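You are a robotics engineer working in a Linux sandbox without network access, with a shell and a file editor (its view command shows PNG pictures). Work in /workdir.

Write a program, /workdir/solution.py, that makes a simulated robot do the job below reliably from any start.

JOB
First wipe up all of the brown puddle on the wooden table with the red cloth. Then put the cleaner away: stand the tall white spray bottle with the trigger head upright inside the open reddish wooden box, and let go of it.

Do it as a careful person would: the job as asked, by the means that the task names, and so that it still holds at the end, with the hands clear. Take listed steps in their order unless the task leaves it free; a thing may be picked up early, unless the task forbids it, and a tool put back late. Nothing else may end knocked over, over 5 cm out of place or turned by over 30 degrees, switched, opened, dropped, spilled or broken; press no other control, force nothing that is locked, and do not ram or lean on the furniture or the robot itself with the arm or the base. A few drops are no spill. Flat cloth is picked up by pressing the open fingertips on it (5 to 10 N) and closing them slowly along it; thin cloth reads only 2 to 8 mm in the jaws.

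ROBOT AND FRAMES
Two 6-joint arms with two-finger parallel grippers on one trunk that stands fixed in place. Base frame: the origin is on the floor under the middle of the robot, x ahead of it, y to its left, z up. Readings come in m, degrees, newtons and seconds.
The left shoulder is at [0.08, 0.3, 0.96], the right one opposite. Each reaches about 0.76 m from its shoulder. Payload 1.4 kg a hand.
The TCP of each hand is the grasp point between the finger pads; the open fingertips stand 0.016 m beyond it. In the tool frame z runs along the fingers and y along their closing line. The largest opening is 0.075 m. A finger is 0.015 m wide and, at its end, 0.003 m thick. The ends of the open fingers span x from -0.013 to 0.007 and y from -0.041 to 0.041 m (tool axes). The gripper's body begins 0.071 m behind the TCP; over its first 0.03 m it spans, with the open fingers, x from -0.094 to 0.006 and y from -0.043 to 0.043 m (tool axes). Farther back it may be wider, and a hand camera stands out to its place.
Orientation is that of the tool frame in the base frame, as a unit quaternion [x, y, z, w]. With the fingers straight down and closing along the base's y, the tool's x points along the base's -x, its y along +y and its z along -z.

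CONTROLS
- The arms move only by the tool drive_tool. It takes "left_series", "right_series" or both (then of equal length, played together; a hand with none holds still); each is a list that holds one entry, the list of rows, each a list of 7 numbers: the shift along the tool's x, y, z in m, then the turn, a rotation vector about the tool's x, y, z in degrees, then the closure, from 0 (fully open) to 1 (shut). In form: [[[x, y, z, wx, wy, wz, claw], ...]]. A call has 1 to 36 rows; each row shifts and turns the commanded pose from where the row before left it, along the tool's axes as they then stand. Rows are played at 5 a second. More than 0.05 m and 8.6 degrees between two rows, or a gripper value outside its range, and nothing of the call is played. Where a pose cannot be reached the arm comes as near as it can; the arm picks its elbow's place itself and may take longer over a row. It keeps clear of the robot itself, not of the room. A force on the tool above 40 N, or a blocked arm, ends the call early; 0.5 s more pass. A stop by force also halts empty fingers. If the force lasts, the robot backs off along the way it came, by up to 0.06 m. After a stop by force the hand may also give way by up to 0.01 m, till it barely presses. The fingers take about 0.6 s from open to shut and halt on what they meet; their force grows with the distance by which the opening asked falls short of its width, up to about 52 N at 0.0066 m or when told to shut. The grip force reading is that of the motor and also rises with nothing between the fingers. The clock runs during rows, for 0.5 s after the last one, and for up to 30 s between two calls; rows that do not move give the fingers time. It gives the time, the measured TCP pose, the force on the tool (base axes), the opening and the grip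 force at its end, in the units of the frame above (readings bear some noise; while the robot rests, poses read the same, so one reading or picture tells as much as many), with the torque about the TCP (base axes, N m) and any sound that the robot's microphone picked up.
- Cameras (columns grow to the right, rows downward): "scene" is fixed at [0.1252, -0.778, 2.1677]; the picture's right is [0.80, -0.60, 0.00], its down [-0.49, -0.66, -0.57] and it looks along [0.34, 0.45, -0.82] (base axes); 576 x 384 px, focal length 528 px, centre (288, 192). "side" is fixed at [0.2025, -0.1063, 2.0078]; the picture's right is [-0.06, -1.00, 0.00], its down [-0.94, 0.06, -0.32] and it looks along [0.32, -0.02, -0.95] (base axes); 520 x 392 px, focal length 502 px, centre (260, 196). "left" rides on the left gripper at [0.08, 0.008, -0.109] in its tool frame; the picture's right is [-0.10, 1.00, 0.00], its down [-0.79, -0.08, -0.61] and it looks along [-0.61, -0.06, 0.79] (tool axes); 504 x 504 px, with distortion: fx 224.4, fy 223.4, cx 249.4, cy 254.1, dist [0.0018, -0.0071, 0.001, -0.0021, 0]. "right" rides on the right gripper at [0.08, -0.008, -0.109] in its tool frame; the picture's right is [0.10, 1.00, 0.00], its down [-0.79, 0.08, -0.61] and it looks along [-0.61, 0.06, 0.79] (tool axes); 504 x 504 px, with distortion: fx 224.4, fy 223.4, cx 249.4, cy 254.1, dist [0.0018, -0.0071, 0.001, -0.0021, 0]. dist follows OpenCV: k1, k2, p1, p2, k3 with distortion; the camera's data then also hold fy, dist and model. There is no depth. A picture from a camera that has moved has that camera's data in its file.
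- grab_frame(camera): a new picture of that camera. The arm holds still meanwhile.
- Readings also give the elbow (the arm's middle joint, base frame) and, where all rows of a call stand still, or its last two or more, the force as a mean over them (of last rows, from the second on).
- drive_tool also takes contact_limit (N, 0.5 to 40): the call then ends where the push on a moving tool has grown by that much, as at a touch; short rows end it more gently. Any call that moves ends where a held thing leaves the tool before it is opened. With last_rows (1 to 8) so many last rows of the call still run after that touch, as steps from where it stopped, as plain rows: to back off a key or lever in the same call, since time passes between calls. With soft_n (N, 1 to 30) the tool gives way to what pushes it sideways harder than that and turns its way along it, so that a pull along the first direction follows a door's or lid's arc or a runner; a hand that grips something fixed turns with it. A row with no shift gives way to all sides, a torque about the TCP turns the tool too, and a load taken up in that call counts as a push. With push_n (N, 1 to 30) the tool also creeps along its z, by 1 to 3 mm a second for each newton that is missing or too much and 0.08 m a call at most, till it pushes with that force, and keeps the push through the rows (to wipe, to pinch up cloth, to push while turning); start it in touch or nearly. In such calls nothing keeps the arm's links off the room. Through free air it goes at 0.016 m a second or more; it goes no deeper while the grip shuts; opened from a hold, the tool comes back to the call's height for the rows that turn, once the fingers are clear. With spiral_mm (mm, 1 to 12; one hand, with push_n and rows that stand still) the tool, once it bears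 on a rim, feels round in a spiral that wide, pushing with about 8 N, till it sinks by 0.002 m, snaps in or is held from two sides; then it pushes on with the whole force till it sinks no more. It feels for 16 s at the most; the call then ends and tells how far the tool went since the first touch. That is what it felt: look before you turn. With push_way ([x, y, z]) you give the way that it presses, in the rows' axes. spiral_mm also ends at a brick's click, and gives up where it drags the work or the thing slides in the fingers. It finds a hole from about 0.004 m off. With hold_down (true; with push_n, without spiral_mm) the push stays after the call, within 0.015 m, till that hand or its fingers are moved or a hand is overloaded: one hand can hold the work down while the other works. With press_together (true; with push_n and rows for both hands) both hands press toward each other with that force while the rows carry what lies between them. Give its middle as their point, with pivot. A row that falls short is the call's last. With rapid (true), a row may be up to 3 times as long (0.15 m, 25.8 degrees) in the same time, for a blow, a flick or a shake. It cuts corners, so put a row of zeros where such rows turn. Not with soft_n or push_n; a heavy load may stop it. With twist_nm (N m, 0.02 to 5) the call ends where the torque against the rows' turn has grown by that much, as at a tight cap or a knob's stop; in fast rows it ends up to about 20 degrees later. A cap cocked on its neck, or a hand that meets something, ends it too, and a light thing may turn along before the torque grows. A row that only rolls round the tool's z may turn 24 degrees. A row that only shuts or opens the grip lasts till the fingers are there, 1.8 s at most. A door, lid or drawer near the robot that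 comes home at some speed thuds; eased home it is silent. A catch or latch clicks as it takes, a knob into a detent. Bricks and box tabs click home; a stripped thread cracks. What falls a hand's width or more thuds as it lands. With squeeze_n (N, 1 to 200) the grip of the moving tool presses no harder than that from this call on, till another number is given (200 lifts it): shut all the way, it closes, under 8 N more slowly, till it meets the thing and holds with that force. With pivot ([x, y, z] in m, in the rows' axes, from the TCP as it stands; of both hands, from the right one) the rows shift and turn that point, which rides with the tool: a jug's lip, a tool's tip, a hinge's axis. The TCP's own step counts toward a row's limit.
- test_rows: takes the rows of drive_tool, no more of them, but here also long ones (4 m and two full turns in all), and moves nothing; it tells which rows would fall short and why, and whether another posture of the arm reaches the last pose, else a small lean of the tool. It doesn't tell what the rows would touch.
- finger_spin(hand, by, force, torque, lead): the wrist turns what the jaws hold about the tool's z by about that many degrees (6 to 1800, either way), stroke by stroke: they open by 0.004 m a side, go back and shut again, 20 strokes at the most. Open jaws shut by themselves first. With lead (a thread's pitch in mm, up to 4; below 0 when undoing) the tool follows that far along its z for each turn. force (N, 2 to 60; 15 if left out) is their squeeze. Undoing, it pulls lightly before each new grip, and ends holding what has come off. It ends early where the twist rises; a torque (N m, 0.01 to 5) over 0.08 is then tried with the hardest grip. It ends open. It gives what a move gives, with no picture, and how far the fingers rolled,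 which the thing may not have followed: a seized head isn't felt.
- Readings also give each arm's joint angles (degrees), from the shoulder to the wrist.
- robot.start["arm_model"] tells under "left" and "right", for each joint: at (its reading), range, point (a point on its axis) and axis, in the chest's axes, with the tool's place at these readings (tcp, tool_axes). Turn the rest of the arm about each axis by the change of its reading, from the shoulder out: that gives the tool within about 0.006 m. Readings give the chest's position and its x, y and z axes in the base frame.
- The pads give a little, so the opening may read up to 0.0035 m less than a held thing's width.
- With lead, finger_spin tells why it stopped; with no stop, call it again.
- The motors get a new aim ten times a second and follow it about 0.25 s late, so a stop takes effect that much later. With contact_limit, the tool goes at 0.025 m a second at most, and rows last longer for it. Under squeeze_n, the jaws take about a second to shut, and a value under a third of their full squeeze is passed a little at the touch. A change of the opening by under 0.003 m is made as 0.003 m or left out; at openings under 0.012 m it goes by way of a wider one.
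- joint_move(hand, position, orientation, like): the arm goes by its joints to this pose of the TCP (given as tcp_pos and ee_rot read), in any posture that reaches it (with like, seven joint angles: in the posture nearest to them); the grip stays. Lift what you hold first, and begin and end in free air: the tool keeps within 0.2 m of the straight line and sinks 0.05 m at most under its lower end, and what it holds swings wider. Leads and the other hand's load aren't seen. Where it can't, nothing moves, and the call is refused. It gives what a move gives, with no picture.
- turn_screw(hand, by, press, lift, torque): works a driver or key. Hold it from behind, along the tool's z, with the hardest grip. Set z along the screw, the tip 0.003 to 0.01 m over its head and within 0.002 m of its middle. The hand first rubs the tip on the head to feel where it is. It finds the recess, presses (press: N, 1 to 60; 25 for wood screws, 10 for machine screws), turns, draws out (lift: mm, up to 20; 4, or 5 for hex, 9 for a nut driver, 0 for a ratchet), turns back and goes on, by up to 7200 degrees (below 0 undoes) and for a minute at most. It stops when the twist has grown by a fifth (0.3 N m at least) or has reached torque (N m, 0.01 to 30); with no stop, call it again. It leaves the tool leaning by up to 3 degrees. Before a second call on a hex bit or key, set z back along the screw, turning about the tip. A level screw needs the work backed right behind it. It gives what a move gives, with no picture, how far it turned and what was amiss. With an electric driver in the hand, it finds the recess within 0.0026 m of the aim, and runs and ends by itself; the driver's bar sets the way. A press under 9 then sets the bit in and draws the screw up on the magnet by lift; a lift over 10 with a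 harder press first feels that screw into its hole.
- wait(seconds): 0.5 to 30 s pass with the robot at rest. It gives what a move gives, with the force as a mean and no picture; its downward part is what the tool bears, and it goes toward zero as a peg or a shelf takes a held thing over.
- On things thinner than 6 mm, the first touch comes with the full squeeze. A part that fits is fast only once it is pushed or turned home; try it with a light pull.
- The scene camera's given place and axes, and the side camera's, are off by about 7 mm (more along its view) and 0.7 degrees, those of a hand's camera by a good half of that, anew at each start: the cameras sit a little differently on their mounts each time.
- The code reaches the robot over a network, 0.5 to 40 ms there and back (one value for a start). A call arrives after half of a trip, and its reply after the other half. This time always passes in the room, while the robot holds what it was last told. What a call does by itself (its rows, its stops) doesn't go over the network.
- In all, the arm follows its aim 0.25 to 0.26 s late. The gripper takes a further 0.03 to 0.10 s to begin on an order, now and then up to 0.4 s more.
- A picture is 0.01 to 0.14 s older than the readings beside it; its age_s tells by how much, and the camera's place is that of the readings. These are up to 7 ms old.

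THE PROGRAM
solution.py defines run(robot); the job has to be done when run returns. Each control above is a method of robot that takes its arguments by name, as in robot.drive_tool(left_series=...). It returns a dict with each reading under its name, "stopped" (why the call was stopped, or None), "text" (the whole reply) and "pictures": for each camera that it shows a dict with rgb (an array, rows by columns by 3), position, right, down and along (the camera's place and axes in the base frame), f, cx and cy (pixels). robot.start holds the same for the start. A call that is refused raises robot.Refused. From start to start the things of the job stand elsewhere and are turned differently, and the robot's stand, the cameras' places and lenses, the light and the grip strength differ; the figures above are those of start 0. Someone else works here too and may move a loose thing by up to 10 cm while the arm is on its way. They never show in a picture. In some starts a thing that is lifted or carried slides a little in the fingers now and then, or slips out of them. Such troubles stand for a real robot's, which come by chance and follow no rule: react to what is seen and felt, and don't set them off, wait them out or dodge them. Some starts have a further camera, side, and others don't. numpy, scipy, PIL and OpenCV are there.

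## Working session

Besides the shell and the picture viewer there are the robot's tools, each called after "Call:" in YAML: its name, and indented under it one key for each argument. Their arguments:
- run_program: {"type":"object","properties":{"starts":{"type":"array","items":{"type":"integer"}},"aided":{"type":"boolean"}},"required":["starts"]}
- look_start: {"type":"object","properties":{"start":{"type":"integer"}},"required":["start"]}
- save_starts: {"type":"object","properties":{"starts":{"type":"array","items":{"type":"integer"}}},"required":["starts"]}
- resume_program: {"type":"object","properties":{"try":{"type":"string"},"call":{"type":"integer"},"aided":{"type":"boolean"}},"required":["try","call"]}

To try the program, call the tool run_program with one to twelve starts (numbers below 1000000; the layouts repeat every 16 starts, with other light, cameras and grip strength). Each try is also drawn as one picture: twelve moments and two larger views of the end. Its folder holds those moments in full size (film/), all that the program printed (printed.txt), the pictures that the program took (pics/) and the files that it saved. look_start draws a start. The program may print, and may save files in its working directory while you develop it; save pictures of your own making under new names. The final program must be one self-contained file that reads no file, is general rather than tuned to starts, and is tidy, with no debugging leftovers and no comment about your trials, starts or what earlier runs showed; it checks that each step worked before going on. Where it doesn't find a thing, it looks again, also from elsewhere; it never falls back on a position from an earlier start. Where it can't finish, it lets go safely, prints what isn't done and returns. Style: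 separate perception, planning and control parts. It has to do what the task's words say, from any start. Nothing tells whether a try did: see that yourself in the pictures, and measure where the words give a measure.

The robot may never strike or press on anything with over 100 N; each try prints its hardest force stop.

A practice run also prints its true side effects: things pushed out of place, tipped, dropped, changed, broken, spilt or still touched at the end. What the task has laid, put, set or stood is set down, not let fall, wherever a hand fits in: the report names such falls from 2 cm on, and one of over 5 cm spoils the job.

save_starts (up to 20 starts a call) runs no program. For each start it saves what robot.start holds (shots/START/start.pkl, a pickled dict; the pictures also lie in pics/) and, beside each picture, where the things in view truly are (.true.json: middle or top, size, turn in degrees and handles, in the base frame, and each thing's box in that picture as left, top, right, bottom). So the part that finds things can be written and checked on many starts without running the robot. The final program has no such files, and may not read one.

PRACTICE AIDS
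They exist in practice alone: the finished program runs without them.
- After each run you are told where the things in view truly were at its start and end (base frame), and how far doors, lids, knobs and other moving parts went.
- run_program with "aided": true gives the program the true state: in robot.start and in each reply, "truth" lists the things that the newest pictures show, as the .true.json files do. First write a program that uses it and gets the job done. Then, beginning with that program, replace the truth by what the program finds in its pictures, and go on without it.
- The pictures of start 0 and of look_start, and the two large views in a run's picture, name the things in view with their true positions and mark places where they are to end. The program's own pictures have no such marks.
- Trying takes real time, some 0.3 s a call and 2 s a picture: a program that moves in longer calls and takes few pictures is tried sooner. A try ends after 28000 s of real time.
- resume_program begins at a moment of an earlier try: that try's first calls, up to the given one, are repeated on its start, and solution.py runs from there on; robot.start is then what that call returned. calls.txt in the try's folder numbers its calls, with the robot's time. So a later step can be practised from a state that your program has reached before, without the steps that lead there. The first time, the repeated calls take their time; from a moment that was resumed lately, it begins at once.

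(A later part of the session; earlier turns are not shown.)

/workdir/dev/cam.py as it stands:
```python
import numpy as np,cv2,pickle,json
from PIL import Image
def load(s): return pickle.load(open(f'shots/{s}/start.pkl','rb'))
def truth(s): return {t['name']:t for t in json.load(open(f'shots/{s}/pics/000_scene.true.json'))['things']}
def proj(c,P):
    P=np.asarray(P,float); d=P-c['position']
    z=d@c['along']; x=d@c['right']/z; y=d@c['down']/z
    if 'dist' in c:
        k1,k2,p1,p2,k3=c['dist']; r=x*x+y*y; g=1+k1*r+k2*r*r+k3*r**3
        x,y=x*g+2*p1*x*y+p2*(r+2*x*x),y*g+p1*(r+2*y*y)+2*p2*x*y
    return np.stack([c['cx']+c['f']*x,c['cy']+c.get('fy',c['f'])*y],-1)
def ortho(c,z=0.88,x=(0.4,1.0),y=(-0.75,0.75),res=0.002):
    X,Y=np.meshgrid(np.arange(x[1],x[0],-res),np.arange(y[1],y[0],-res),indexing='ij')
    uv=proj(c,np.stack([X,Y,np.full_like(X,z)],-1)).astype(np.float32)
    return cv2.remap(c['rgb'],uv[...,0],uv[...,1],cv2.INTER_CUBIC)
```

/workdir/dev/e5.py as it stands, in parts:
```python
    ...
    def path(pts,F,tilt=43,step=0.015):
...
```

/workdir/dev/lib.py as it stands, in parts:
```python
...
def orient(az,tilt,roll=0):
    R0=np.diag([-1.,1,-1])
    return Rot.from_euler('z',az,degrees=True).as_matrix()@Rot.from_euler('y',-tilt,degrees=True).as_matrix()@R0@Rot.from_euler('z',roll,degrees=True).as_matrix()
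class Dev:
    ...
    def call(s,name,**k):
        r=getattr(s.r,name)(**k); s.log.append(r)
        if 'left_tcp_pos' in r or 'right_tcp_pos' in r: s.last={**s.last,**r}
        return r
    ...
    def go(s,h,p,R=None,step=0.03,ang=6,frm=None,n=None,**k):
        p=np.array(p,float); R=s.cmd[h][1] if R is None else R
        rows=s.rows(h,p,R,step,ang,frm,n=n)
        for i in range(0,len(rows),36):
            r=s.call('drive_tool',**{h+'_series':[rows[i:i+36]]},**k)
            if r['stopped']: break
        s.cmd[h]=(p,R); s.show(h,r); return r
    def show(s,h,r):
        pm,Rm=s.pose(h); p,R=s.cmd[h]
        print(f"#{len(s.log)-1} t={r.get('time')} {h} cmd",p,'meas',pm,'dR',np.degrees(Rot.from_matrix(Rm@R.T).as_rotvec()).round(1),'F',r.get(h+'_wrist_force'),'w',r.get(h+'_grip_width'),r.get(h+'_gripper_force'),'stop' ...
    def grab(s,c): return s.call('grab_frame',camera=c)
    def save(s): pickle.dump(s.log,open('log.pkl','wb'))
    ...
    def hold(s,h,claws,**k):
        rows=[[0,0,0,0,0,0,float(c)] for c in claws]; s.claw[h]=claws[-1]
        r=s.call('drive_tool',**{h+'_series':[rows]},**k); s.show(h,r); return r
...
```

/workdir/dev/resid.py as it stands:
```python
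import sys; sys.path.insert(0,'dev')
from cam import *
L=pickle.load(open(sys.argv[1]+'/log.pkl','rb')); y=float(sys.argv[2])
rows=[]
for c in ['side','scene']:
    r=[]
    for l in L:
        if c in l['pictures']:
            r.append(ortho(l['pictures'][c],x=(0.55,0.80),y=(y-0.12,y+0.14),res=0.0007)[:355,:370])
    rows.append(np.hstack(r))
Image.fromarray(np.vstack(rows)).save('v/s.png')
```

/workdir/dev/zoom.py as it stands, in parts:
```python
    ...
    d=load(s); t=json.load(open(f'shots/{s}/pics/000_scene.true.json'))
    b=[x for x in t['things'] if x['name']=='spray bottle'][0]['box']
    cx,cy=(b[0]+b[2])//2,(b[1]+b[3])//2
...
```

```bash
cd /workdir; R=$(ls -d runs/* | tail -1); python3 dev/resid.py $R 0.46; grep cloth $R/printed.txt
```

```text
    {'name': 'solvent cloth', 'centre': [0.675, 0.256, 0.891], 'top_z': 0.914, 'own_corners': [[0.607, 0.318, 0.881], [0.596, 0.204, 0.881], [0.766, 0.189, 0.881], [0.762, 0.326, 0.881]], 'lies_open': 0.69}
    {'name': 'solvent cloth', 'centre': [0.654, 0.409, 0.887], 'top_z': 0.907, 'own_corners': [[0.597, 0.4, 0.885], [0.634, 0.345, 0.881], [0.749, 0.403, 0.881], [0.683, 0.512, 0.881]], 'lies_open': 0.5}
    {'name': 'solvent cloth', 'centre': [0.592, 0.276, 0.9], 'top_z': 0.935, 'own_corners': [[0.528, 0.262, 0.899], [0.561, 0.238, 0.881], [0.693, 0.259, 0.881], [0.622, 0.368, 0.881]], 'lies_open': 0.43}
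    {'name': 'solvent cloth', 'centre': [0.636, 0.369, 0.887], 'top_z': 0.908, 'own_corners': [[0.594, 0.384, 0.887], [0.627, 0.334, 0.881], [0.714, 0.346, 0.881], [0.6, 0.404, 0.881]], 'lies_open': 0.26}
    {'name': 'solvent cloth', 'centre': [0.589, 0.281, 0.903], 'top_z': 0.939, 'own_corners': [[0.535, 0.265, 0.906], [0.559, 0.232, 0.881], [0.689, 0.291, 0.881], [0.588, 0.372, 0.881]], 'lies_open': 0.41}
    {'name': 'solvent cloth', 'centre': [0.625, 0.375, 0.888], 'top_z': 0.907, 'own_corners': [[0.599, 0.383, 0.891], [0.613, 0.339, 0.881], [0.687, 0.377, 0.881], [0.558, 0.385, 0.89]], 'lies_open': 0.22}
    {'name': 'solvent cloth', 'centre': [0.58, 0.286, 0.903], 'top_z': 0.939, 'own_corners': [[0.532, 0.26, 0.906], [0.553, 0.235, 0.881], [0.674, 0.317, 0.881], [0.554, 0.369, 0.881]], 'lies_open': 0.4}
    {'name': 'solvent cloth', 'centre': [0.626, 0.381, 0.887], 'top_z': 0.908, 'own_corners': [[0.602, 0.379, 0.892], [0.644, 0.352, 0.881], [0.656, 0.423, 0.881], [0.562, 0.361, 0.899]], 'lies_open': 0.21}
    {'name': 'solvent cloth', 'centre': [0.58, 0.284, 0.901], 'top_z': 0.937, 'own_corners': [[0.533, 0.256, 0.9], [0.558, 0.236, 0.881], [0.672, 0.312, 0.881], [0.555, 0.368, 0.882]], 'lies_open': 0.4}
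```

View /workdir/v/s.png

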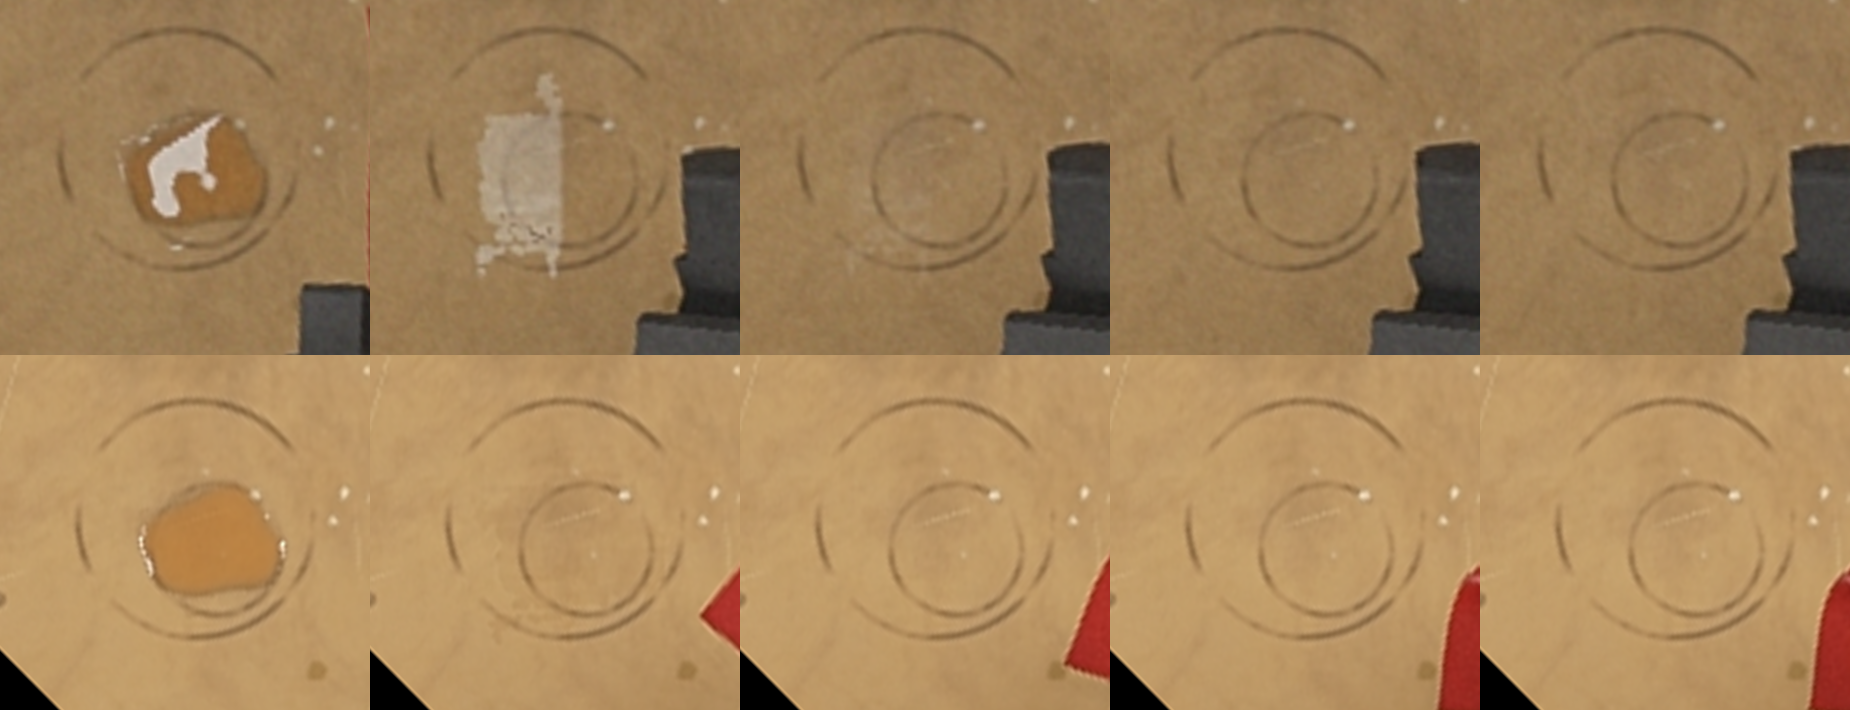

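```bash
cd /workdir; python3 - <<'E'
import sys; sys.path.insert(0,'dev')
from cam import *
def plane(c,b,res=0.0004):
    a=np.radians(b['yaw']+180); u=np.array([np.cos(a),np.sin(a),0])
    U,Z=np.meshgrid(np.arange(-0.09,0.09,res),np.arange(0.31,-0.03,-res))
    P=np.array([*b['centre'][:2],0.88])+U[...,None]*u+Z[...,None]*[0,0,1]
    uv=proj(c,P).astype(np.float32)
    o=cv2.remap(c['rgb'],uv[...,0],uv[...,1],cv2.INTER_CUBIC)[:850,:450].copy()
    for z in np.arange(0,0.3,0.01):
        y=int((0.31-z)/res); cv2.line(o,(0,y),(15 if round(z*100)%5 else 40,y),(0,0,255))
        if round(z*100)%5==0: cv2.putText(o,'%.2f'%z,(42,y+4),0,0.45,(0,0,255))
    for x in np.arange(-0.08,0.085,0.01): cv2.line(o,(int((x+0.09)/res),0),(int((x+0.09)/res),15 if abs(x)>1e-6 else 40),(0,0,255))
    return o
L=pickle.load(open('runs/002_start0/log.pkl','rb'))
ims=[plane(L[15]['pictures']['right'],truth(0)['spray bottle']),plane(L[13]['pictures']['right'],truth(0)['spray bottle'])]
for s in (9,6): ims.append(plane(load(s)['pictures']['scene'],truth(s)['spray bottle']))
Image.fromarray(np.hstack(ims)).save('v/s.png')
E
```

```text
(no output)
```

View /workdir/v/s.png

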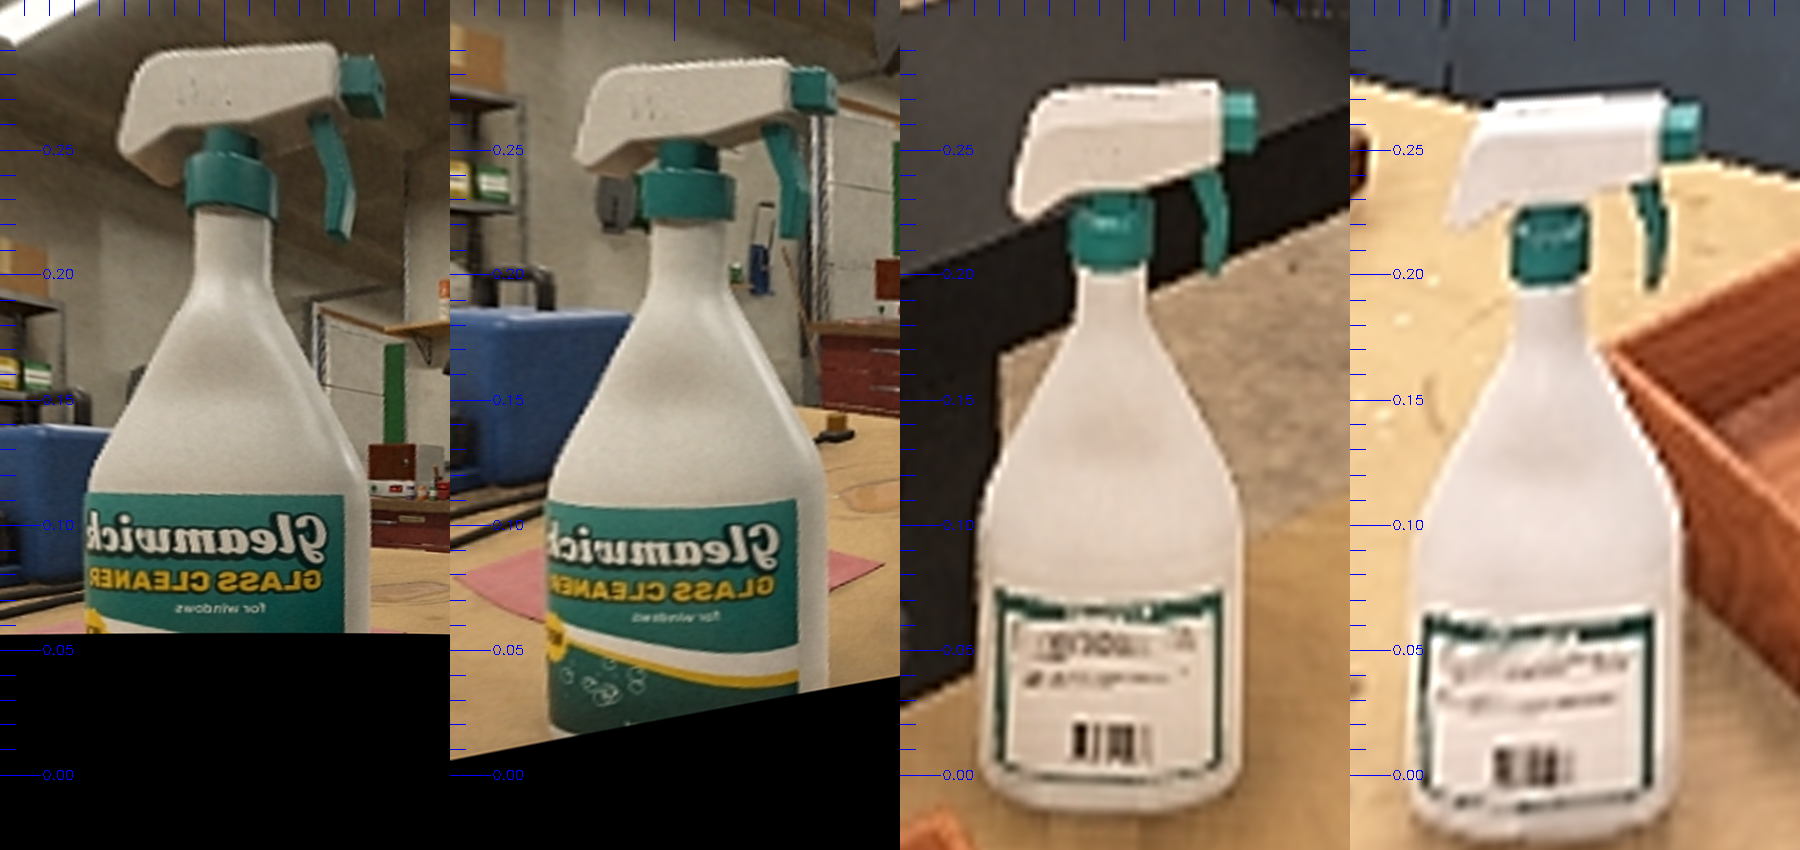

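```bash
cd /workdir; cat > dev/e6.py <<'E'
def run(robot):
    d=Dev(robot)
    d.go('left',[0.36,0.3,1.0]); d.go('right',[0.30,-0.3,1.0])
    d.go('right',[0.42,-0.2,1.2],orient(0,90))
    d.go('left',[0.36,-0.04,1.24],orient(-80,75,0))
    d.grab('left')
    d.go('right',[0.42,-0.2,1.2],orient(0,90,90)); d.grab('left')
    d.hold('right',[1,1,1,1]); d.grab('left'); d.grab('right')
    d.hold('right',[0.35]*4); d.grab('left'); d.grab('right')
    d.go('right',[0.42,-0.2,1.2],orient(0,90,-90)); d.grab('left')
    d.save()
E
cat dev/lib.py dev/kin0.py dev/e6.py > solution.py
```

```text
(no output)
```

Call:
run_program:
  starts: [8]
  aided: true

```text
start 8: the program ran to its end; ended at 25 s after 15 calls; force stops 0; side effects: none; picture: runs/007_start8/film.png
truly, at the start (base frame, m): solvent cloth middle [0.683, 0.058, 0.881], its own corners [[0.573, 0.129, 0.881], [0.574, -0.01, 0.881], [0.79, -0.008, 0.881], [0.789, 0.13, 0.881]], 100% lying open; spray bottle middle [0.757, -0.224, 1.015], turned 136.0 degrees; cherry box middle [0.747, -0.459, 0.915], turned 127.0 degrees; spray bottle trigger middle [0.783, -0.249, 1.105], turned to -0.0 degrees (shut 0.0, open 20.0)
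truly, at the end (base frame, m): solvent cloth middle [0.683, 0.058, 0.881], its own corners [[0.573, 0.129, 0.881], [0.574, -0.01, 0.881], [0.79, -0.008, 0.881], [0.789, 0.13, 0.881]], 100% lying open; spray bottle middle [0.757, -0.224, 1.015], turned 136.0 degrees; cherry box middle [0.747, -0.459, 0.915], turned 127.0 degrees; spray bottle trigger middle [0.783, -0.249, 1.105], turned to -0.0 degrees (shut 0.0, open 20.0)
truly, parts that move: spray bottle trigger turns from 0 (shut) to 20 (open) degrees: -0 at the start, -0 to -0 on the way, -0 at the end
#1 t=1.6 left cmd [0.36 0.3  1.  ] meas [0.3593 0.3001 0.9945] dR [0.1 0.8 0. ] F [-0.3, -0.8, -2.6] w 0.075 0.0 stop None []
#2 t=3.3 right cmd [ 0.3 -0.3  1. ] meas [ 0.2984 -0.2996  0.997 ] dR [-0.   0.7 -0.1] F [0.9, 0.1, -2.5] w 0.075 0.0 stop None []
#3 t=6.8 right cmd [ 0.42 -0.2   1.2 ] meas [ 0.4198 -0.2018  1.2025] dR [ 0.2 -0.2 -0.1] F [-0.8, -1.9, 1.1] w 0.075 0.0 stop None []
#4 t=10.9 left cmd [ 0.36 -0.04  1.24] meas [ 0.3595 -0.0361  1.2378] dR [0.6 0.7 0.3] F [-4.9, 3.5, -6.3] w 0.075 0.2 stop None []
#6 t=14.6 right cmd [ 0.42 -0.2   1.2 ] meas [ 0.4212 -0.1988  1.2005] dR [-0.2  0.5 -0. ] F [2.0, -1.0, 2.2] w 0.075 0.1 stop None []
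#8 t=16.5 right cmd [ 0.42 -0.2   1.2 ] meas [ 0.421  -0.1998  1.1998] dR [-0.2  0.5 -0. ] F [0.8, 1.2, 1.7] w 0.0 39.9 stop None []
#11 t=18.3 right cmd [ 0.42 -0.2   1.2 ] meas [ 0.4211 -0.2     1.1997] dR [-0.2  0.3 -0.1] F [2.3, 0.8, 1.2] w 0.0485 0.1 stop None []
#14 t=24.9 right cmd [ 0.42 -0.2   1.2 ] meas [ 0.4193 -0.202   1.2026] dR [ 0.2 -0.1 -0.1] F [1.4, 0.7, 4.4] w 0.0485 0.1 stop None []
```

```bash
cd /workdir; cat > dev/gr.py <<'E'
import sys; sys.path.insert(0,'dev')
from cam import *
from scipy.spatial.transform import Rotation as Rot
L=pickle.load(open(sys.argv[1]+'/log.pkl','rb'))
ims=[]
for l in L[1:]:
    if 'right_tcp_pos' in l: p=np.array(l['right_tcp_pos']);R=Rot.from_quat(l['right_ee_rot']).as_matrix()
    if 'left' in l['pictures']:
        c=l['pictures']['left']; res=0.0005
        ax=0 if abs(R[2,0])>0.7 else 1
        Z,X=np.meshgrid(np.arange(-0.25,0.05,res),np.arange(-0.12,0.12,res))
        P=p+Z[...,None]*R[:,2]+X[...,None]*R[:,ax]
        uv=proj(c,P).astype(np.float32)
        o=cv2.remap(c['rgb'],uv[...,0],uv[...,1],cv2.INTER_CUBIC)[:480,:600]
        o=(255*(o/255.)**0.55).astype(np.uint8)
        for z in np.arange(-0.24,0.05,0.02):
            for x in np.arange(-0.1,0.11,0.02): cv2.circle(o,(int((z+.25)/res),int((x+.12)/res)),4 if abs(z)+abs(x)<1e-6 else 1,(255,0,0),-1)
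        ims.append(o)
ims.append(ims[0]*0)
Image.fromarray(np.vstack([np.hstack(ims[:3]),np.hstack(ims[3:6])])).save('v/s.png')
E
R=$(ls -d runs/* | tail -1); python3 dev/gr.py $R
```

```text
(no output)
```

View /workdir/v/s.png

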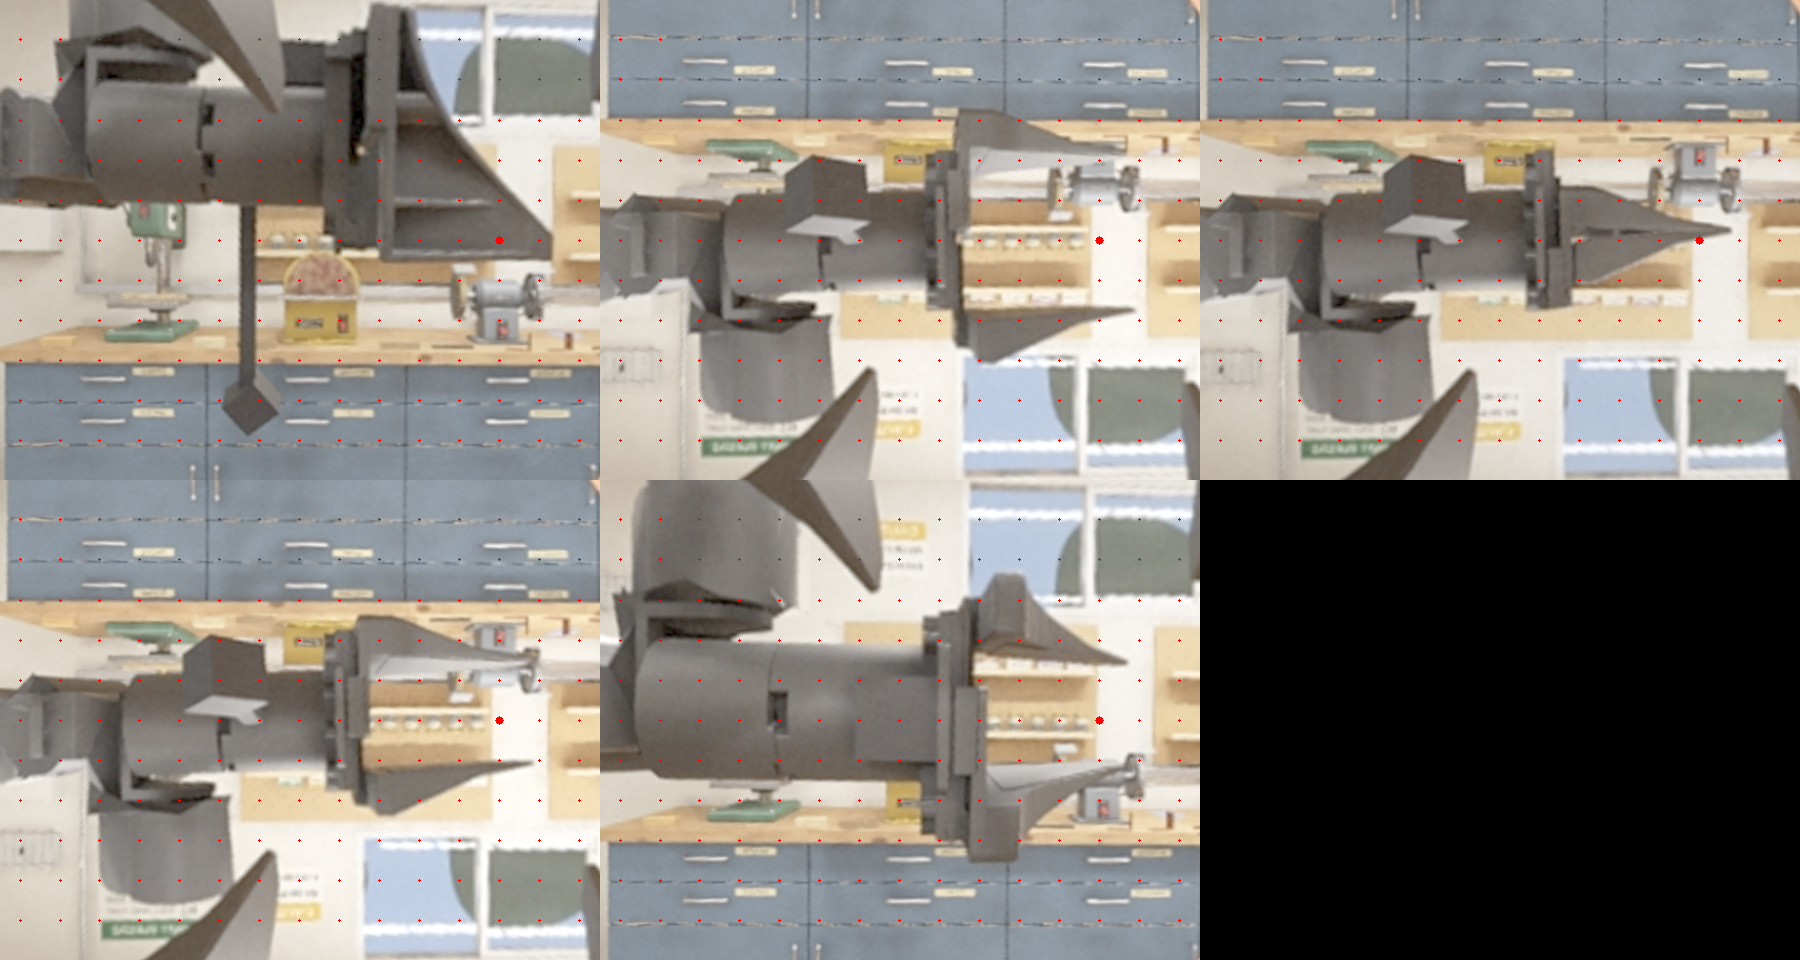

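```bash
mkdir -p /workdir/src; cd /workdir; cat > src/a_geometry.py <<'E'
# ----------------------------------------------------------------------------
# Geometry and kinematics
# ----------------------------------------------------------------------------

UP = np.array([0.0, 0.0, 1.0])


def turn(vector):
    """Rotation matrix of a rotation vector in radians."""
    return cv2.Rodrigues(np.asarray(vector, float))[0]


def turn_vector(matrix):
    return Rotation.from_matrix(matrix).as_rotvec()


def heading(angle):
    return np.array([np.cos(angle), np.sin(angle), 0.0])


def bearing(vector):
    return float(np.arctan2(vector[1], vector[0]))


def wrap(angle):
    return (angle + np.pi) % (2 * np.pi) - np.pi


def at_height(point, z):
    return np.array([point[0], point[1], z], float)


def pointing(azimuth, tilt, roll=0.0):
    """Tool axes with the fingers leaning from straight down toward an azimuth."""
    down = np.diag([-1.0, 1.0, -1.0])
    return turn([0, 0, azimuth]) @ turn([0, -tilt, 0]) @ down @ turn([0, 0, roll])


class Kinematics:
    """One arm's chain, built from the model that the robot reports."""

    STIFFNESS = np.array([80.0, 80.0, 80.0, 10.0, 10.0, 10.0])  # N m / rad
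    LEAST_ELBOW_BEND = rad(27)

    def __init__(self, start, side):
        model = start["arm_model"][side]
        origin = np.array(start["chest position"])
        frame = np.array(start["chest axes"]).T
        self.real = [i for i, axis in enumerate(model["axis"]) if any(axis)]
        axes = np.array(model["axis"])[self.real] @ frame.T
        self.axes = axes / np.linalg.norm(axes, axis=1, keepdims=True)
        self.points = np.array(model["point"])[self.real] @ frame.T + origin
        self.home = rad(np.array(model["at"])[self.real])
        limits = rad(np.array(model["range"])[self.real])
        self.low, self.high = limits[:, 0] + rad(2), limits[:, 1] - rad(2)
        self.low[2] = self.LEAST_ELBOW_BEND
        self.tcp = frame @ model["tcp"] + origin
        self.tool = Rotation.from_matrix(frame @ np.array(model["tool_axes"]).T).as_matrix()

    def chain(self, joints):
        """TCP position, tool axes, and each joint's point and axis."""
        rot, shift = np.eye(3), np.zeros(3)
        points, axes = [], []
        for point, axis, angle in zip(self.points, self.axes, joints - self.home):
            points.append(rot @ point + shift)
            axes.append(rot @ axis)
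            step = turn(axis * angle)
            shift = shift + rot @ (point - step @ point)
            rot = rot @ step
        return rot @ self.tcp + shift, rot @ self.tool, np.array(points), np.array(axes)

    def pose(self, joints):
        return self.chain(joints)[:2]

    def solve(self, position, rotation, seed=None):
        """Joint angles for a pose, or None where it is out of reach."""
        joints = np.clip(self.home if seed is None else seed, self.low, self.high)
        for _ in range(40):
            tcp, tool, points, axes = self.chain(joints)
            error = np.r_[position - tcp, 0.25 * turn_vector(rotation @ tool.T)]
            if np.linalg.norm(error) < 2e-4:
                return joints
            jacobian = np.vstack([np.cross(axes, tcp - points).T, 0.25 * axes.T])
            step = np.linalg.solve(jacobian.T @ jacobian + 1e-5 * np.eye(6), jacobian.T @ error)
            moved = np.clip(joints + step * min(1.0, 0.5 / np.abs(step).max()), self.low, self.high)
            if np.abs(moved - joints).max() < 1e-5:
                break
            joints = moved
        return None

    def lead(self, joints, force):
        """How far the soft joints must be aimed ahead for the TCP to exert a force."""
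        tcp, _, points, axes = self.chain(joints)
        return np.cross(axes, tcp - points) @ force / self.STIFFNESS

    def azimuth_to(self, point):
        return bearing(point - self.points[0])

    def distance_to(self, point):
        return float(np.linalg.norm((point - self.points[0])[:2]))


E
cat > dev/head.py <<'E'
import cv2
import numpy as np
from numpy import radians as rad
from scipy.spatial.transform import Rotation
E
cat > dev/e7.py <<'E'
def run(robot):
    d=Dev(robot); h='right'; k=Kinematics(robot.start,h)
    T=lambda n,r=None:[t for t in (r or d.log[-1])['truth'] if t['name']==n]
    st={'q':k.home.copy(),'qc':k.home.copy()}
    def send(qs,**kw):
        rows=[]
        for qc in qs:
            n=max(1,int(np.ceil(max(np.abs(qc-st['qc']).max()/rad(4),np.linalg.norm(k.pose(qc)[0]-k.pose(st['qc'])[0])/0.03))))
            for i in range(1,n+1):
                p,R=k.pose(st['qc']+(qc-st['qc'])*i/n); rows+=d.rows(h,p,R,0.049,8.5); d.cmd[h]=(p,R)
            st['qc']=qc
        for i in range(0,len(rows),36):
            r=d.call('drive_tool',right_series=[rows[i:i+36]],**kw); d.show(h,r)
            x=[l for l in r['text'].split('\n') if not l.startswith(('left','right_','chest','time','right joints'))]
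            if x: print('   TEXT',x)
    def line(p,R,F0=0,F1=0,step=0.015):
        p0,R0=k.pose(st['q']); n=max(2,int(np.linalg.norm(p-p0)/step)+1,int(np.linalg.norm(turn_vector(R@R0.T))/rad(4))+1); qs=[]
        for i in range(1,n+1):
            q=k.solve(p0+(p-p0)*i/n,turn(turn_vector(R@R0.T)*i/n)@R0,st['q'])
            if q is None: print('unreachable',p); break
            st['q']=q; qs.append(q+k.lead(q,UP*(F0+(F1-F0)*i/n)))
        send(qs)
    def jump(p,R):
        q=k.solve(p,R); st['q']=q; send([q])
    def tr(): d.tr(names=('spray bottle','spray bottle trigger','cherry box'))
    def bottle():
        d.grab('side'); tr(); b=T('spray bottle')[0]; a=rad(b['yaw']+180)
        return at_height(np.array(b['centre'])-0.0035*heading(a),0.88),a
    line(np.array([0.30,-0.3,0.99]),pointing(0,rad(10)),step=0.03)
    jump(np.array([0.36,-0.3,1.1]),pointing(0,rad(90)))
    foot,a=bottle()
    az0=k.azimuth_to(foot)
    az=min([a+i*np.pi/2 for i in range(4)],key=lambda x:abs(wrap(x-az0))); az=az0+wrap(az-az0)
    print('phi',np.degrees(wrap(a-az)),'psi',np.degrees(az-az0))
    R=pointing(az,rad(90)); g=foot+UP*0.193-0.002*heading(az)
    d.claw[h]=0.33 if abs(np.sin(a-az))>0.5 else 0.0
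    jump(g-0.12*heading(az),R); d.grab('right')
    foot2,a2=bottle(); g+=foot2-foot
    line(g-0.06*heading(az),R); d.grab('right')
    foot3,a2=bottle(); g+=foot3-foot2
    line(g-0.03*heading(az),R); d.grab('right')
    line(g,R,step=0.01); d.grab('right'); tr()
    d.hold(h,list(np.linspace(d.claw[h],0.7,6))+[1,1]); d.grab('right'); tr()
    line(g+UP*0.02,R,0,3,step=0.004); d.grab('right'); tr()
    line(g+UP*0.10,R,3,3,step=0.01); d.hold(h,[1,1,1]);d.grab('right'); tr(); d.grab('side'); tr()
    print('hanging',np.degrees(np.radians(np.array(d.last[h+'_joint angles'])[k.real])-st['qc']).round(1),np.degrees(k.lead(st['q'],-UP)).round(2))
    c=np.array(T('cherry box')[0]['centre']); az=k.azimuth_to(c); R=pointing(az,rad(90))
    if k.distance_to(c)>0.67: c=c-heading(az)*(k.distance_to(c)-0.67)
    line(at_height(c,g[2]+0.10),R,3,3); d.grab('side'); tr()
    line(at_height(c,g[2]+0.03),R,3,3,step=0.01); d.grab('right'); tr()
    line(at_height(c,g[2]+0.01),R,3,0,step=0.004); d.grab('right'); tr()
    d.hold(h,[0.7,0.6,0.5,0.4,0.33,0.33]); d.grab('right'); tr()
    line(at_height(c,g[2]+0.01)-0.1*heading(az),R); d.grab('right'); tr()
    d.save()
E
cat dev/head.py dev/lib.py src/a_geometry.py dev/e7.py > solution.py
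```

```text
(no output)
```

Call:
run_program:
  starts: [4,7,10,15]
  aided: true

```text
start 4: the program ran to its end; ended at 37 s after 31 calls; force stops 0; side effects: spray cleaner tipped; picture: runs/008_start4/film.png
truly, at the start (base frame, m): solvent cloth middle [0.683, 0.008, 0.881], its own corners [[0.573, 0.079, 0.881], [0.574, -0.06, 0.881], [0.79, -0.058, 0.881], [0.789, 0.08, 0.881]], 100% lying open; spray bottle middle [0.645, -0.165, 1.015], turned 74.0 degrees; cherry box middle [0.681, -0.532, 0.915], turned -54.0 degrees; spray bottle trigger middle [0.635, -0.201, 1.105], turned to -0.0 degrees (shut 0.0, open 20.0)
truly, at the end (base frame, m): solvent cloth middle [0.683, 0.008, 0.881], its own corners [[0.573, 0.079, 0.881], [0.574, -0.06, 0.881], [0.79, -0.058, 0.881], [0.789, 0.08, 0.881]], 100% lying open; spray bottle middle [0.567, -0.385, 0.934], turned 49.0 degrees; cherry box middle [0.703, -0.577, 0.915], turned -52.0 degrees; spray bottle trigger middle [0.611, -0.47, 0.954], turned to -0.0 degrees (shut 0.0, open 20.0)
truly, parts that move: spray bottle trigger turns from 0 (shut) to 20 (open) degrees: -0 at the start, -0 to -0 on the way, -0 at the end
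: 8}
    {'name': 'cherry box', 'centre': [0.681, -0.532, 0.915], 'yaw': -54.0, 'tilt': 0}
    {'name': 'spray bottle trigger', 'centre': [0.645, -0.195, 1.155], 'now': -0.0}
    {'name': 'spray bottle', 'centre': [0.642, -0.164, 1.062], 'yaw': 75.0, 'tilt': 8}
    {'name': 'cherry box', 'centre': [0.681, -0.532, 0.915], 'yaw': -54.0, 'tilt': 0}
    {'name': 'spray bottle trigger', 'centre': [0.645, -0.195, 1.155], 'now': -0.0}
hanging [-0.   2.7  3.1  7.2 -0.3  0.5] [ 0.    0.41  0.32  1.16 -0.    0.  ]
#22 t=28.4 right cmd [ 0.6775 -0.5307  1.2149] meas [ 0.6838 -0.5057  1.1275] dR [ 8.2 12.9  3.5] F [-12.7, 7.0, -10.4] w 0.0299 52.7 stop None []
    {'name': 'spray bottle', 'centre': [0.668, -0.488, 1.066], 'yaw': 74.0, 'tilt': 34}
    {'name': 'cherry box', 'centre': [0.693, -0.564, 0.915], 'yaw': -54.0, 'tilt': 0}
    {'name': 'spray bottle trigger', 'centre': [0.701, -0.55, 1.134], 'now': -0.0}
#24 t=30.4 right cmd [ 0.6801 -0.5317  1.1451] meas [ 0.6865 -0.5149  1.0812] dR [5.3 9.2 2.6] F [6.3, 0.1, -1.9] w 0.0299 52.9 stop None []
    {'name': 'spray bottle', 'centre': [0.663, -0.496, 1.027], 'yaw': 72.0, 'tilt': 48}
    {'name': 'cherry box', 'centre': [0.695, -0.567, 0.915], 'yaw': -53.0, 'tilt': 0}
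    {'name': 'spray bottle trigger', 'centre': [0.712, -0.56, 1.081], 'now': -0.0}
#26 t=32.2 right cmd [ 0.681 -0.532  1.083] meas [ 0.6828 -0.5137  1.0585] dR [3.  4.5 2.3] F [-1.6, 4.1, 1.7] w 0.0299 53.2 stop None []
    {'name': 'spray bottle', 'centre': [0.658, -0.495, 1.007], 'yaw': 70.0, 'tilt': 50}
    {'name': 'cherry box', 'centre': [0.702, -0.576, 0.915], 'yaw': -52.0, 'tilt': 0}
    {'name': 'spray bottle trigger', 'centre': [0.707, -0.559, 1.061], 'now': -0.0}
#28 t=33.9 right cmd [ 0.681 -0.532  1.083] meas [ 0.681  -0.5305  1.0754] dR [0.5 0.9 0.3] F [0.0, 0.3, -0.7] w 0.0497 0.1 stop None []
    {'name': 'spray bottle', 'centre': [0.567, -0.385, 0.934], 'yaw': 49.0, 'tilt': 78}
    {'name': 'cherry box', 'centre': [0.703, -0.577, 0.915], 'yaw': -52.0, 'tilt': 0}
    {'name': 'spray bottle trigger', 'centre': [0.611, -0.47, 0.954], 'now': -0.0}
#30 t=36.9 right cmd [ 0.5873 -0.497   1.083 ] meas [ 0.5895 -0.4968  1.0778] dR [0.4 0.8 0.2] F [7.5, -1.2, -0.4] w 0.0497 0.0 stop None []
    {'name': 'spray bottle', 'centre': [0.567, -0.385, 0.934], 'yaw': 49.0, 'tilt': 78}
    {'name': 'cherry box', 'centre': [0.703, -0.577, 0.915], 'yaw': -52.0, 'tilt': 0}
    {'name': 'spray bottle trigger', 'centre': [0.611, -0.47, 0.954], 'now': -0.0}

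start 7: the program ran to its end; ended at 35 s after 31 calls; force stops 0; side effects: cherry box was pushed out of place; picture: runs/008_start7/film.png
truly, at the start (base frame, m): solvent cloth middle [0.683, 0.058, 0.881], its own corners [[0.573, 0.129, 0.881], [0.574, -0.01, 0.881], [0.79, -0.008, 0.881], [0.789, 0.13, 0.881]], 100% lying open; spray bottle middle [0.626, -0.153, 1.015], turned 7.0 degrees; cherry box middle [0.728, -0.373, 0.915], turned 106.0 degrees; spray bottle trigger middle [0.589, -0.158, 1.105], turned to -0.0 degrees (shut 0.0, open 20.0)
truly, at the end (base frame, m): solvent cloth middle [0.683, 0.058, 0.881], its own corners [[0.573, 0.129, 0.881], [0.574, -0.01, 0.881], [0.79, -0.008, 0.881], [0.789, 0.13, 0.881]], 100% lying open; spray bottle middle [0.664, -0.333, 1.015], turned 3.0 degrees; cherry box middle [0.763, -0.453, 0.915], turned 106.0 degrees; spray bottle trigger middle [0.627, -0.335, 1.105], turned to -0.0 degrees (shut 0.0, open 20.0)
truly, parts that move: spray bottle trigger turns from 0 (shut) to 20 (open) degrees: -0 at the start, -0 to -0 on the way, -0 at the end
28, -0.373, 0.915], 'yaw': 106.0, 'tilt': 0}
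    {'name': 'spray bottle trigger', 'centre': [0.602, -0.155, 1.12], 'now': -0.0}
hanging [ 0.   4.4  4.6 11.6 -0.4  0.2] [ 0.    0.41  0.35  1.36 -0.   -0.  ]
#22 t=26.2 right cmd [ 0.722  -0.3723  1.2152] meas [ 0.7212 -0.3382  1.0808] dR [-0.5 19.   5.3] F [-14.8, 4.2, -4.7] w 0.032 53.9 stop None []
   TEXT ['stops so far: 1']
    {'name': 'spray bottle', 'centre': [0.709, -0.334, 1.023], 'yaw': 1.0, 'tilt': 19}
    {'name': 'cherry box', 'centre': [0.763, -0.45, 0.915], 'yaw': 106.0, 'tilt': 0}
    {'name': 'spray bottle trigger', 'centre': [0.704, -0.335, 1.12], 'now': -0.0}
#24 t=28.2 right cmd [ 0.7248 -0.3727  1.1454] meas [ 0.7181 -0.3405  1.08  ] dR [-1.9  7.8  5.4] F [4.5, 3.4, 5.9] w 0.032 53.8 stop None []
   TEXT ['stops so far: 1']
    {'name': 'spray bottle', 'centre': [0.71, -0.336, 1.023], 'yaw': 1.0, 'tilt': 19}
    {'name': 'cherry box', 'centre': [0.763, -0.452, 0.915], 'yaw': 106.0, 'tilt': 0}
    {'name': 'spray bottle trigger', 'centre': [0.705, -0.336, 1.12], 'now': -0.0}
#26 t=30.4 right cmd [ 0.7259 -0.3728  1.083 ] meas [ 0.7148 -0.3373  1.0821] dR [-0.9 -2.4  6.6] F [-3.1, 0.6, 0.6] w 0.032 53.8 stop stopped in row 6 (right hand): the arm was blocked; the commanded pose is now the measured one []
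   TEXT ['stops so far: 2', 'stopped in row 6 (right hand): the arm was blocked; the commanded pose is now the measured one']
    {'name': 'spray bottle', 'centre': [0.709, -0.335, 1.023], 'yaw': 1.0, 'tilt': 18}
    {'name': 'cherry box', 'centre': [0.763, -0.453, 0.915], 'yaw': 106.0, 'tilt': 0}
    {'name': 'spray bottle trigger', 'centre': [0.702, -0.338, 1.12], 'now': -0.0}
#28 t=32.3 right cmd [ 0.7259 -0.3728  1.083 ] meas [ 0.7146 -0.3398  1.0823] dR [-1.8 -2.4  6.2] F [-1.6, 0.1, 0.1] w 0.0503 0.1 stop None []
    {'name': 'spray bottle', 'centre': [0.694, -0.335, 1.021], 'yaw': 3.0, 'tilt': 12}
    {'name': 'cherry box', 'centre': [0.763, -0.453, 0.915], 'yaw': 106.0, 'tilt': 0}
    {'name': 'spray bottle trigger', 'centre': [0.677, -0.338, 1.117], 'now': -0.0}
#30 t=35.5 right cmd [ 0.6265 -0.3619  1.083 ] meas [ 0.6176 -0.3399  1.0682] dR [-1.7 -0.9  5.8] F [8.0, 0.0, 0.1] w 0.0504 0.0 stop None []
   TEXT ['stops so far: 2']
    {'name': 'spray bottle', 'centre': [0.664, -0.333, 1.015], 'yaw': 3.0, 'tilt': 0}
    {'name': 'cherry box', 'centre': [0.763, -0.453, 0.915], 'yaw': 106.0, 'tilt': 0}
    {'name': 'spray bottle trigger', 'centre': [0.627, -0.335, 1.105], 'now': -0.0}

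start 10: the program ran to its end; ended at 38 s after 31 calls; force stops 0; side effects: none; picture: runs/008_start10/film.png
truly, at the start (base frame, m): solvent cloth middle [0.683, 0.058, 0.881], its own corners [[0.573, 0.129, 0.881], [0.574, -0.01, 0.881], [0.79, -0.008, 0.881], [0.789, 0.13, 0.881]], 100% lying open; spray bottle middle [0.535, -0.099, 1.015], turned 169.0 degrees; cherry box middle [0.749, -0.402, 0.915], turned 68.0 degrees; spray bottle trigger middle [0.571, -0.107, 1.105], turned to -0.0 degrees (shut 0.0, open 20.0)
truly, at the end (base frame, m): solvent cloth middle [0.683, 0.058, 0.881], its own corners [[0.573, 0.129, 0.881], [0.574, -0.01, 0.881], [0.79, -0.008, 0.881], [0.789, 0.13, 0.881]], 100% lying open; spray bottle middle [0.709, -0.377, 1.025], turned 177.0 degrees; cherry box middle [0.75, -0.403, 0.915], turned 68.0 degrees; spray bottle trigger middle [0.745, -0.379, 1.115], turned to -0.0 degrees (shut 0.0, open 20.0)
truly, parts that move: spray bottle trigger turns from 0 (shut) to 20 (open) degrees: -0 at the start, -0 to -0 on the way, -0 at the end

    {'name': 'cherry box', 'centre': [0.749, -0.402, 0.915], 'yaw': 68.0, 'tilt': 0}
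    {'name': 'spray bottle trigger', 'centre': [0.58, -0.096, 1.147], 'now': -0.0}
    {'name': 'spray bottle', 'centre': [0.536, -0.098, 1.061], 'yaw': 170.0, 'tilt': 8}
    {'name': 'cherry box', 'centre': [0.749, -0.402, 0.915], 'yaw': 68.0, 'tilt': 0}
    {'name': 'spray bottle trigger', 'centre': [0.58, -0.096, 1.147], 'now': -0.0}
hanging [-0.   3.8  2.6  7.3 -0.8  0.9] [ 0.    0.34  0.31  1.06  0.   -0.  ]
#22 t=29.3 right cmd [ 0.7188 -0.3975  1.2152] meas [ 0.721  -0.3959  1.1119] dR [ 2.5 15.7 -0.1] F [-12.6, 3.7, -11.8] w 0.0292 50.4 stop None []
    {'name': 'spray bottle', 'centre': [0.722, -0.387, 1.043], 'yaw': 177.0, 'tilt': 16}
    {'name': 'cherry box', 'centre': [0.75, -0.403, 0.915], 'yaw': 68.0, 'tilt': 0}
    {'name': 'spray bottle trigger', 'centre': [0.78, -0.398, 1.121], 'now': -0.0}
#24 t=31.2 right cmd [ 0.7216 -0.3979  1.1454] meas [ 0.7249 -0.3965  1.0967] dR [ 1.2  7.3 -0. ] F [9.3, -1.5, -0.8] w 0.0292 50.0 stop None []
    {'name': 'spray bottle', 'centre': [0.733, -0.39, 1.03], 'yaw': 177.0, 'tilt': 11}
    {'name': 'cherry box', 'centre': [0.75, -0.403, 0.915], 'yaw': 68.0, 'tilt': 0}
    {'name': 'spray bottle trigger', 'centre': [0.784, -0.399, 1.112], 'now': -0.0}
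#26 t=33.0 right cmd [ 0.7227 -0.3981  1.083 ] meas [ 0.7254 -0.398   1.0935] dR [-0.2 -1.8 -0.1] F [5.2, -0.1, 2.4] w 0.0292 50.6 stop None []
    {'name': 'spray bottle', 'centre': [0.733, -0.39, 1.03], 'yaw': 178.0, 'tilt': 11}
    {'name': 'cherry box', 'centre': [0.75, -0.403, 0.915], 'yaw': 68.0, 'tilt': 0}
    {'name': 'spray bottle trigger', 'centre': [0.785, -0.399, 1.112], 'now': -0.0}
#28 t=35.3 right cmd [ 0.7227 -0.3981  1.083 ] meas [ 0.7249 -0.3959  1.0884] dR [-0.1 -0.8  0.5] F [2.3, -0.1, 1.3] w 0.0504 0.2 stop None []
    {'name': 'spray bottle', 'centre': [0.709, -0.378, 1.025], 'yaw': 177.0, 'tilt': 0}
    {'name': 'cherry box', 'centre': [0.75, -0.403, 0.915], 'yaw': 68.0, 'tilt': 0}
    {'name': 'spray bottle trigger', 'centre': [0.746, -0.38, 1.115], 'now': -0.0}
#30 t=38.4 right cmd [ 0.6238 -0.3835  1.083 ] meas [ 0.6265 -0.3801  1.0767] dR [0.2 1.  0.4] F [5.5, -1.1, -1.0] w 0.0504 0.1 stop None []
    {'name': 'spray bottle', 'centre': [0.709, -0.377, 1.025], 'yaw': 177.0, 'tilt': 0}
    {'name': 'cherry box', 'centre': [0.75, -0.403, 0.915], 'yaw': 68.0, 'tilt': 0}
    {'name': 'spray bottle trigger', 'centre': [0.745, -0.379, 1.115], 'now': -0.0}

start 15: the program ran to its end; ended at 34 s after 31 calls; force stops 1, the hardest at 40 N; side effects: spray cleaner tipped; cherry box was pushed out of place; picture: runs/008_start15/film.png
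truly, at the start (base frame, m): solvent cloth middle [0.683, 0.058, 0.881], its own corners [[0.573, 0.129, 0.881], [0.574, -0.01, 0.881], [0.79, -0.008, 0.881], [0.789, 0.13, 0.881]], 100% lying open; spray bottle middle [0.623, -0.262, 1.015], turned 76.0 degrees; cherry box middle [0.679, -0.51, 0.915], turned -101.0 degrees; spray bottle trigger middle [0.615, -0.298, 1.105], turned to -0.0 degrees (shut 0.0, open 20.0)
truly, at the end (base frame, m): solvent cloth middle [0.683, 0.058, 0.881], its own corners [[0.573, 0.129, 0.881], [0.574, -0.01, 0.881], [0.79, -0.008, 0.881], [0.789, 0.13, 0.881]], 100% lying open; spray bottle middle [0.688, -0.52, 0.907], turned 69.0 degrees; cherry box middle [1.018, -1.353, 0.035], turned 53.0 degrees; spray bottle trigger middle [0.759, -0.587, 0.905], turned to -0.0 degrees (shut 0.0, open 20.0)
truly, parts that move: spray bottle trigger turns from 0 (shut) to 20 (open) degrees: -0 at the start, -0 to -0 on the way, -0 at the end
1, 0.915], 'yaw': -101.0, 'tilt': 0}
    {'name': 'spray bottle trigger', 'centre': [0.623, -0.294, 1.108], 'now': -0.0}
hanging [-0.1  5.2  4.2 12.8 -0.6  1.5] [ 0.    0.39  0.34  1.28 -0.   -0.  ]
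#22 t=26.3 right cmd [ 0.6756 -0.5089  1.2145] meas [ 0.6839 -0.4661  1.0608] dR [ 4.6 21.7  6.5] F [0.0, 5.1, -3.8] w 0.0308 50.9 stop None []
   TEXT ['stops so far: 1']
    {'name': 'spray bottle', 'centre': [0.661, -0.453, 1.006], 'yaw': 72.0, 'tilt': 34}
    {'name': 'cherry box', 'centre': [0.679, -0.586, 0.915], 'yaw': -85.0, 'tilt': 1}
    {'name': 'spray bottle trigger', 'centre': [0.698, -0.503, 1.081], 'now': -0.0}
#24 t=28.3 right cmd [ 0.6782 -0.5097  1.1446] meas [ 0.6763 -0.4956  1.0543] dR [ 0.2 11.9  2.9] F [8.7, -0.1, 0.8] w 0.0304 49.7 stop None []
   TEXT ['stops so far: 1']
    {'name': 'spray bottle', 'centre': [0.652, -0.485, 1.002], 'yaw': 65.0, 'tilt': 39}
    {'name': 'cherry box', 'centre': [0.679, -0.606, 0.915], 'yaw': -82.0, 'tilt': 18}
    {'name': 'spray bottle trigger', 'centre': [0.691, -0.534, 1.077], 'now': -0.0}
#26 t=30.0 right cmd [ 0.679 -0.51   1.083] meas [ 0.6679 -0.5051  1.0396] dR [-1.6  5.5  1.2] F [6.2, -0.5, 7.4] w 0.0301 48.0 stop None []
   TEXT ['heard: thud', 'stops so far: 1']
    {'name': 'spray bottle', 'centre': [0.64, -0.493, 0.994], 'yaw': 65.0, 'tilt': 46}
    {'name': 'cherry box', 'centre': [1.01, -1.355, 0.065], 'yaw': 56.0, 'tilt': 7}
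    {'name': 'spray bottle trigger', 'centre': [0.686, -0.544, 1.062], 'now': -0.0}
#28 t=31.4 right cmd [ 0.679 -0.51   1.083] meas [ 0.6614 -0.5106  1.0253] dR [-3.1  9.   1. ] F [-1.0, -0.1, 0.4] w 0.0371 0.2 stop stopped in row 4 (right hand): the force on the tool passed its limit at 40 N (the readings are from after the stop); the commanded pose is now the measured one []
    {'name': 'spray bottle', 'centre': [0.688, -0.519, 0.907], 'yaw': 69.0, 'tilt': 91}
    {'name': 'cherry box', 'centre': [1.018, -1.353, 0.035], 'yaw': 53.0, 'tilt': 0}
    {'name': 'spray bottle trigger', 'centre': [0.759, -0.586, 0.906], 'now': -0.0}
#30 t=34.3 right cmd [ 0.5843 -0.4779  1.083 ] meas [ 0.5684 -0.4798  1.0322] dR [-2.7  9.9  0.8] F [4.3, -1.0, -1.5] w 0.05 0.1 stop None []
   TEXT ['stops so far: 2, the hardest at 40 N']
    {'name': 'spray bottle', 'centre': [0.688, -0.52, 0.907], 'yaw': 69.0, 'tilt': 91}
    {'name': 'cherry box', 'centre': [1.018, -1.353, 0.035], 'yaw': 53.0, 'tilt': 0}
    {'name': 'spray bottle trigger', 'centre': [0.759, -0.587, 0.905], 'now': -0.0}
```

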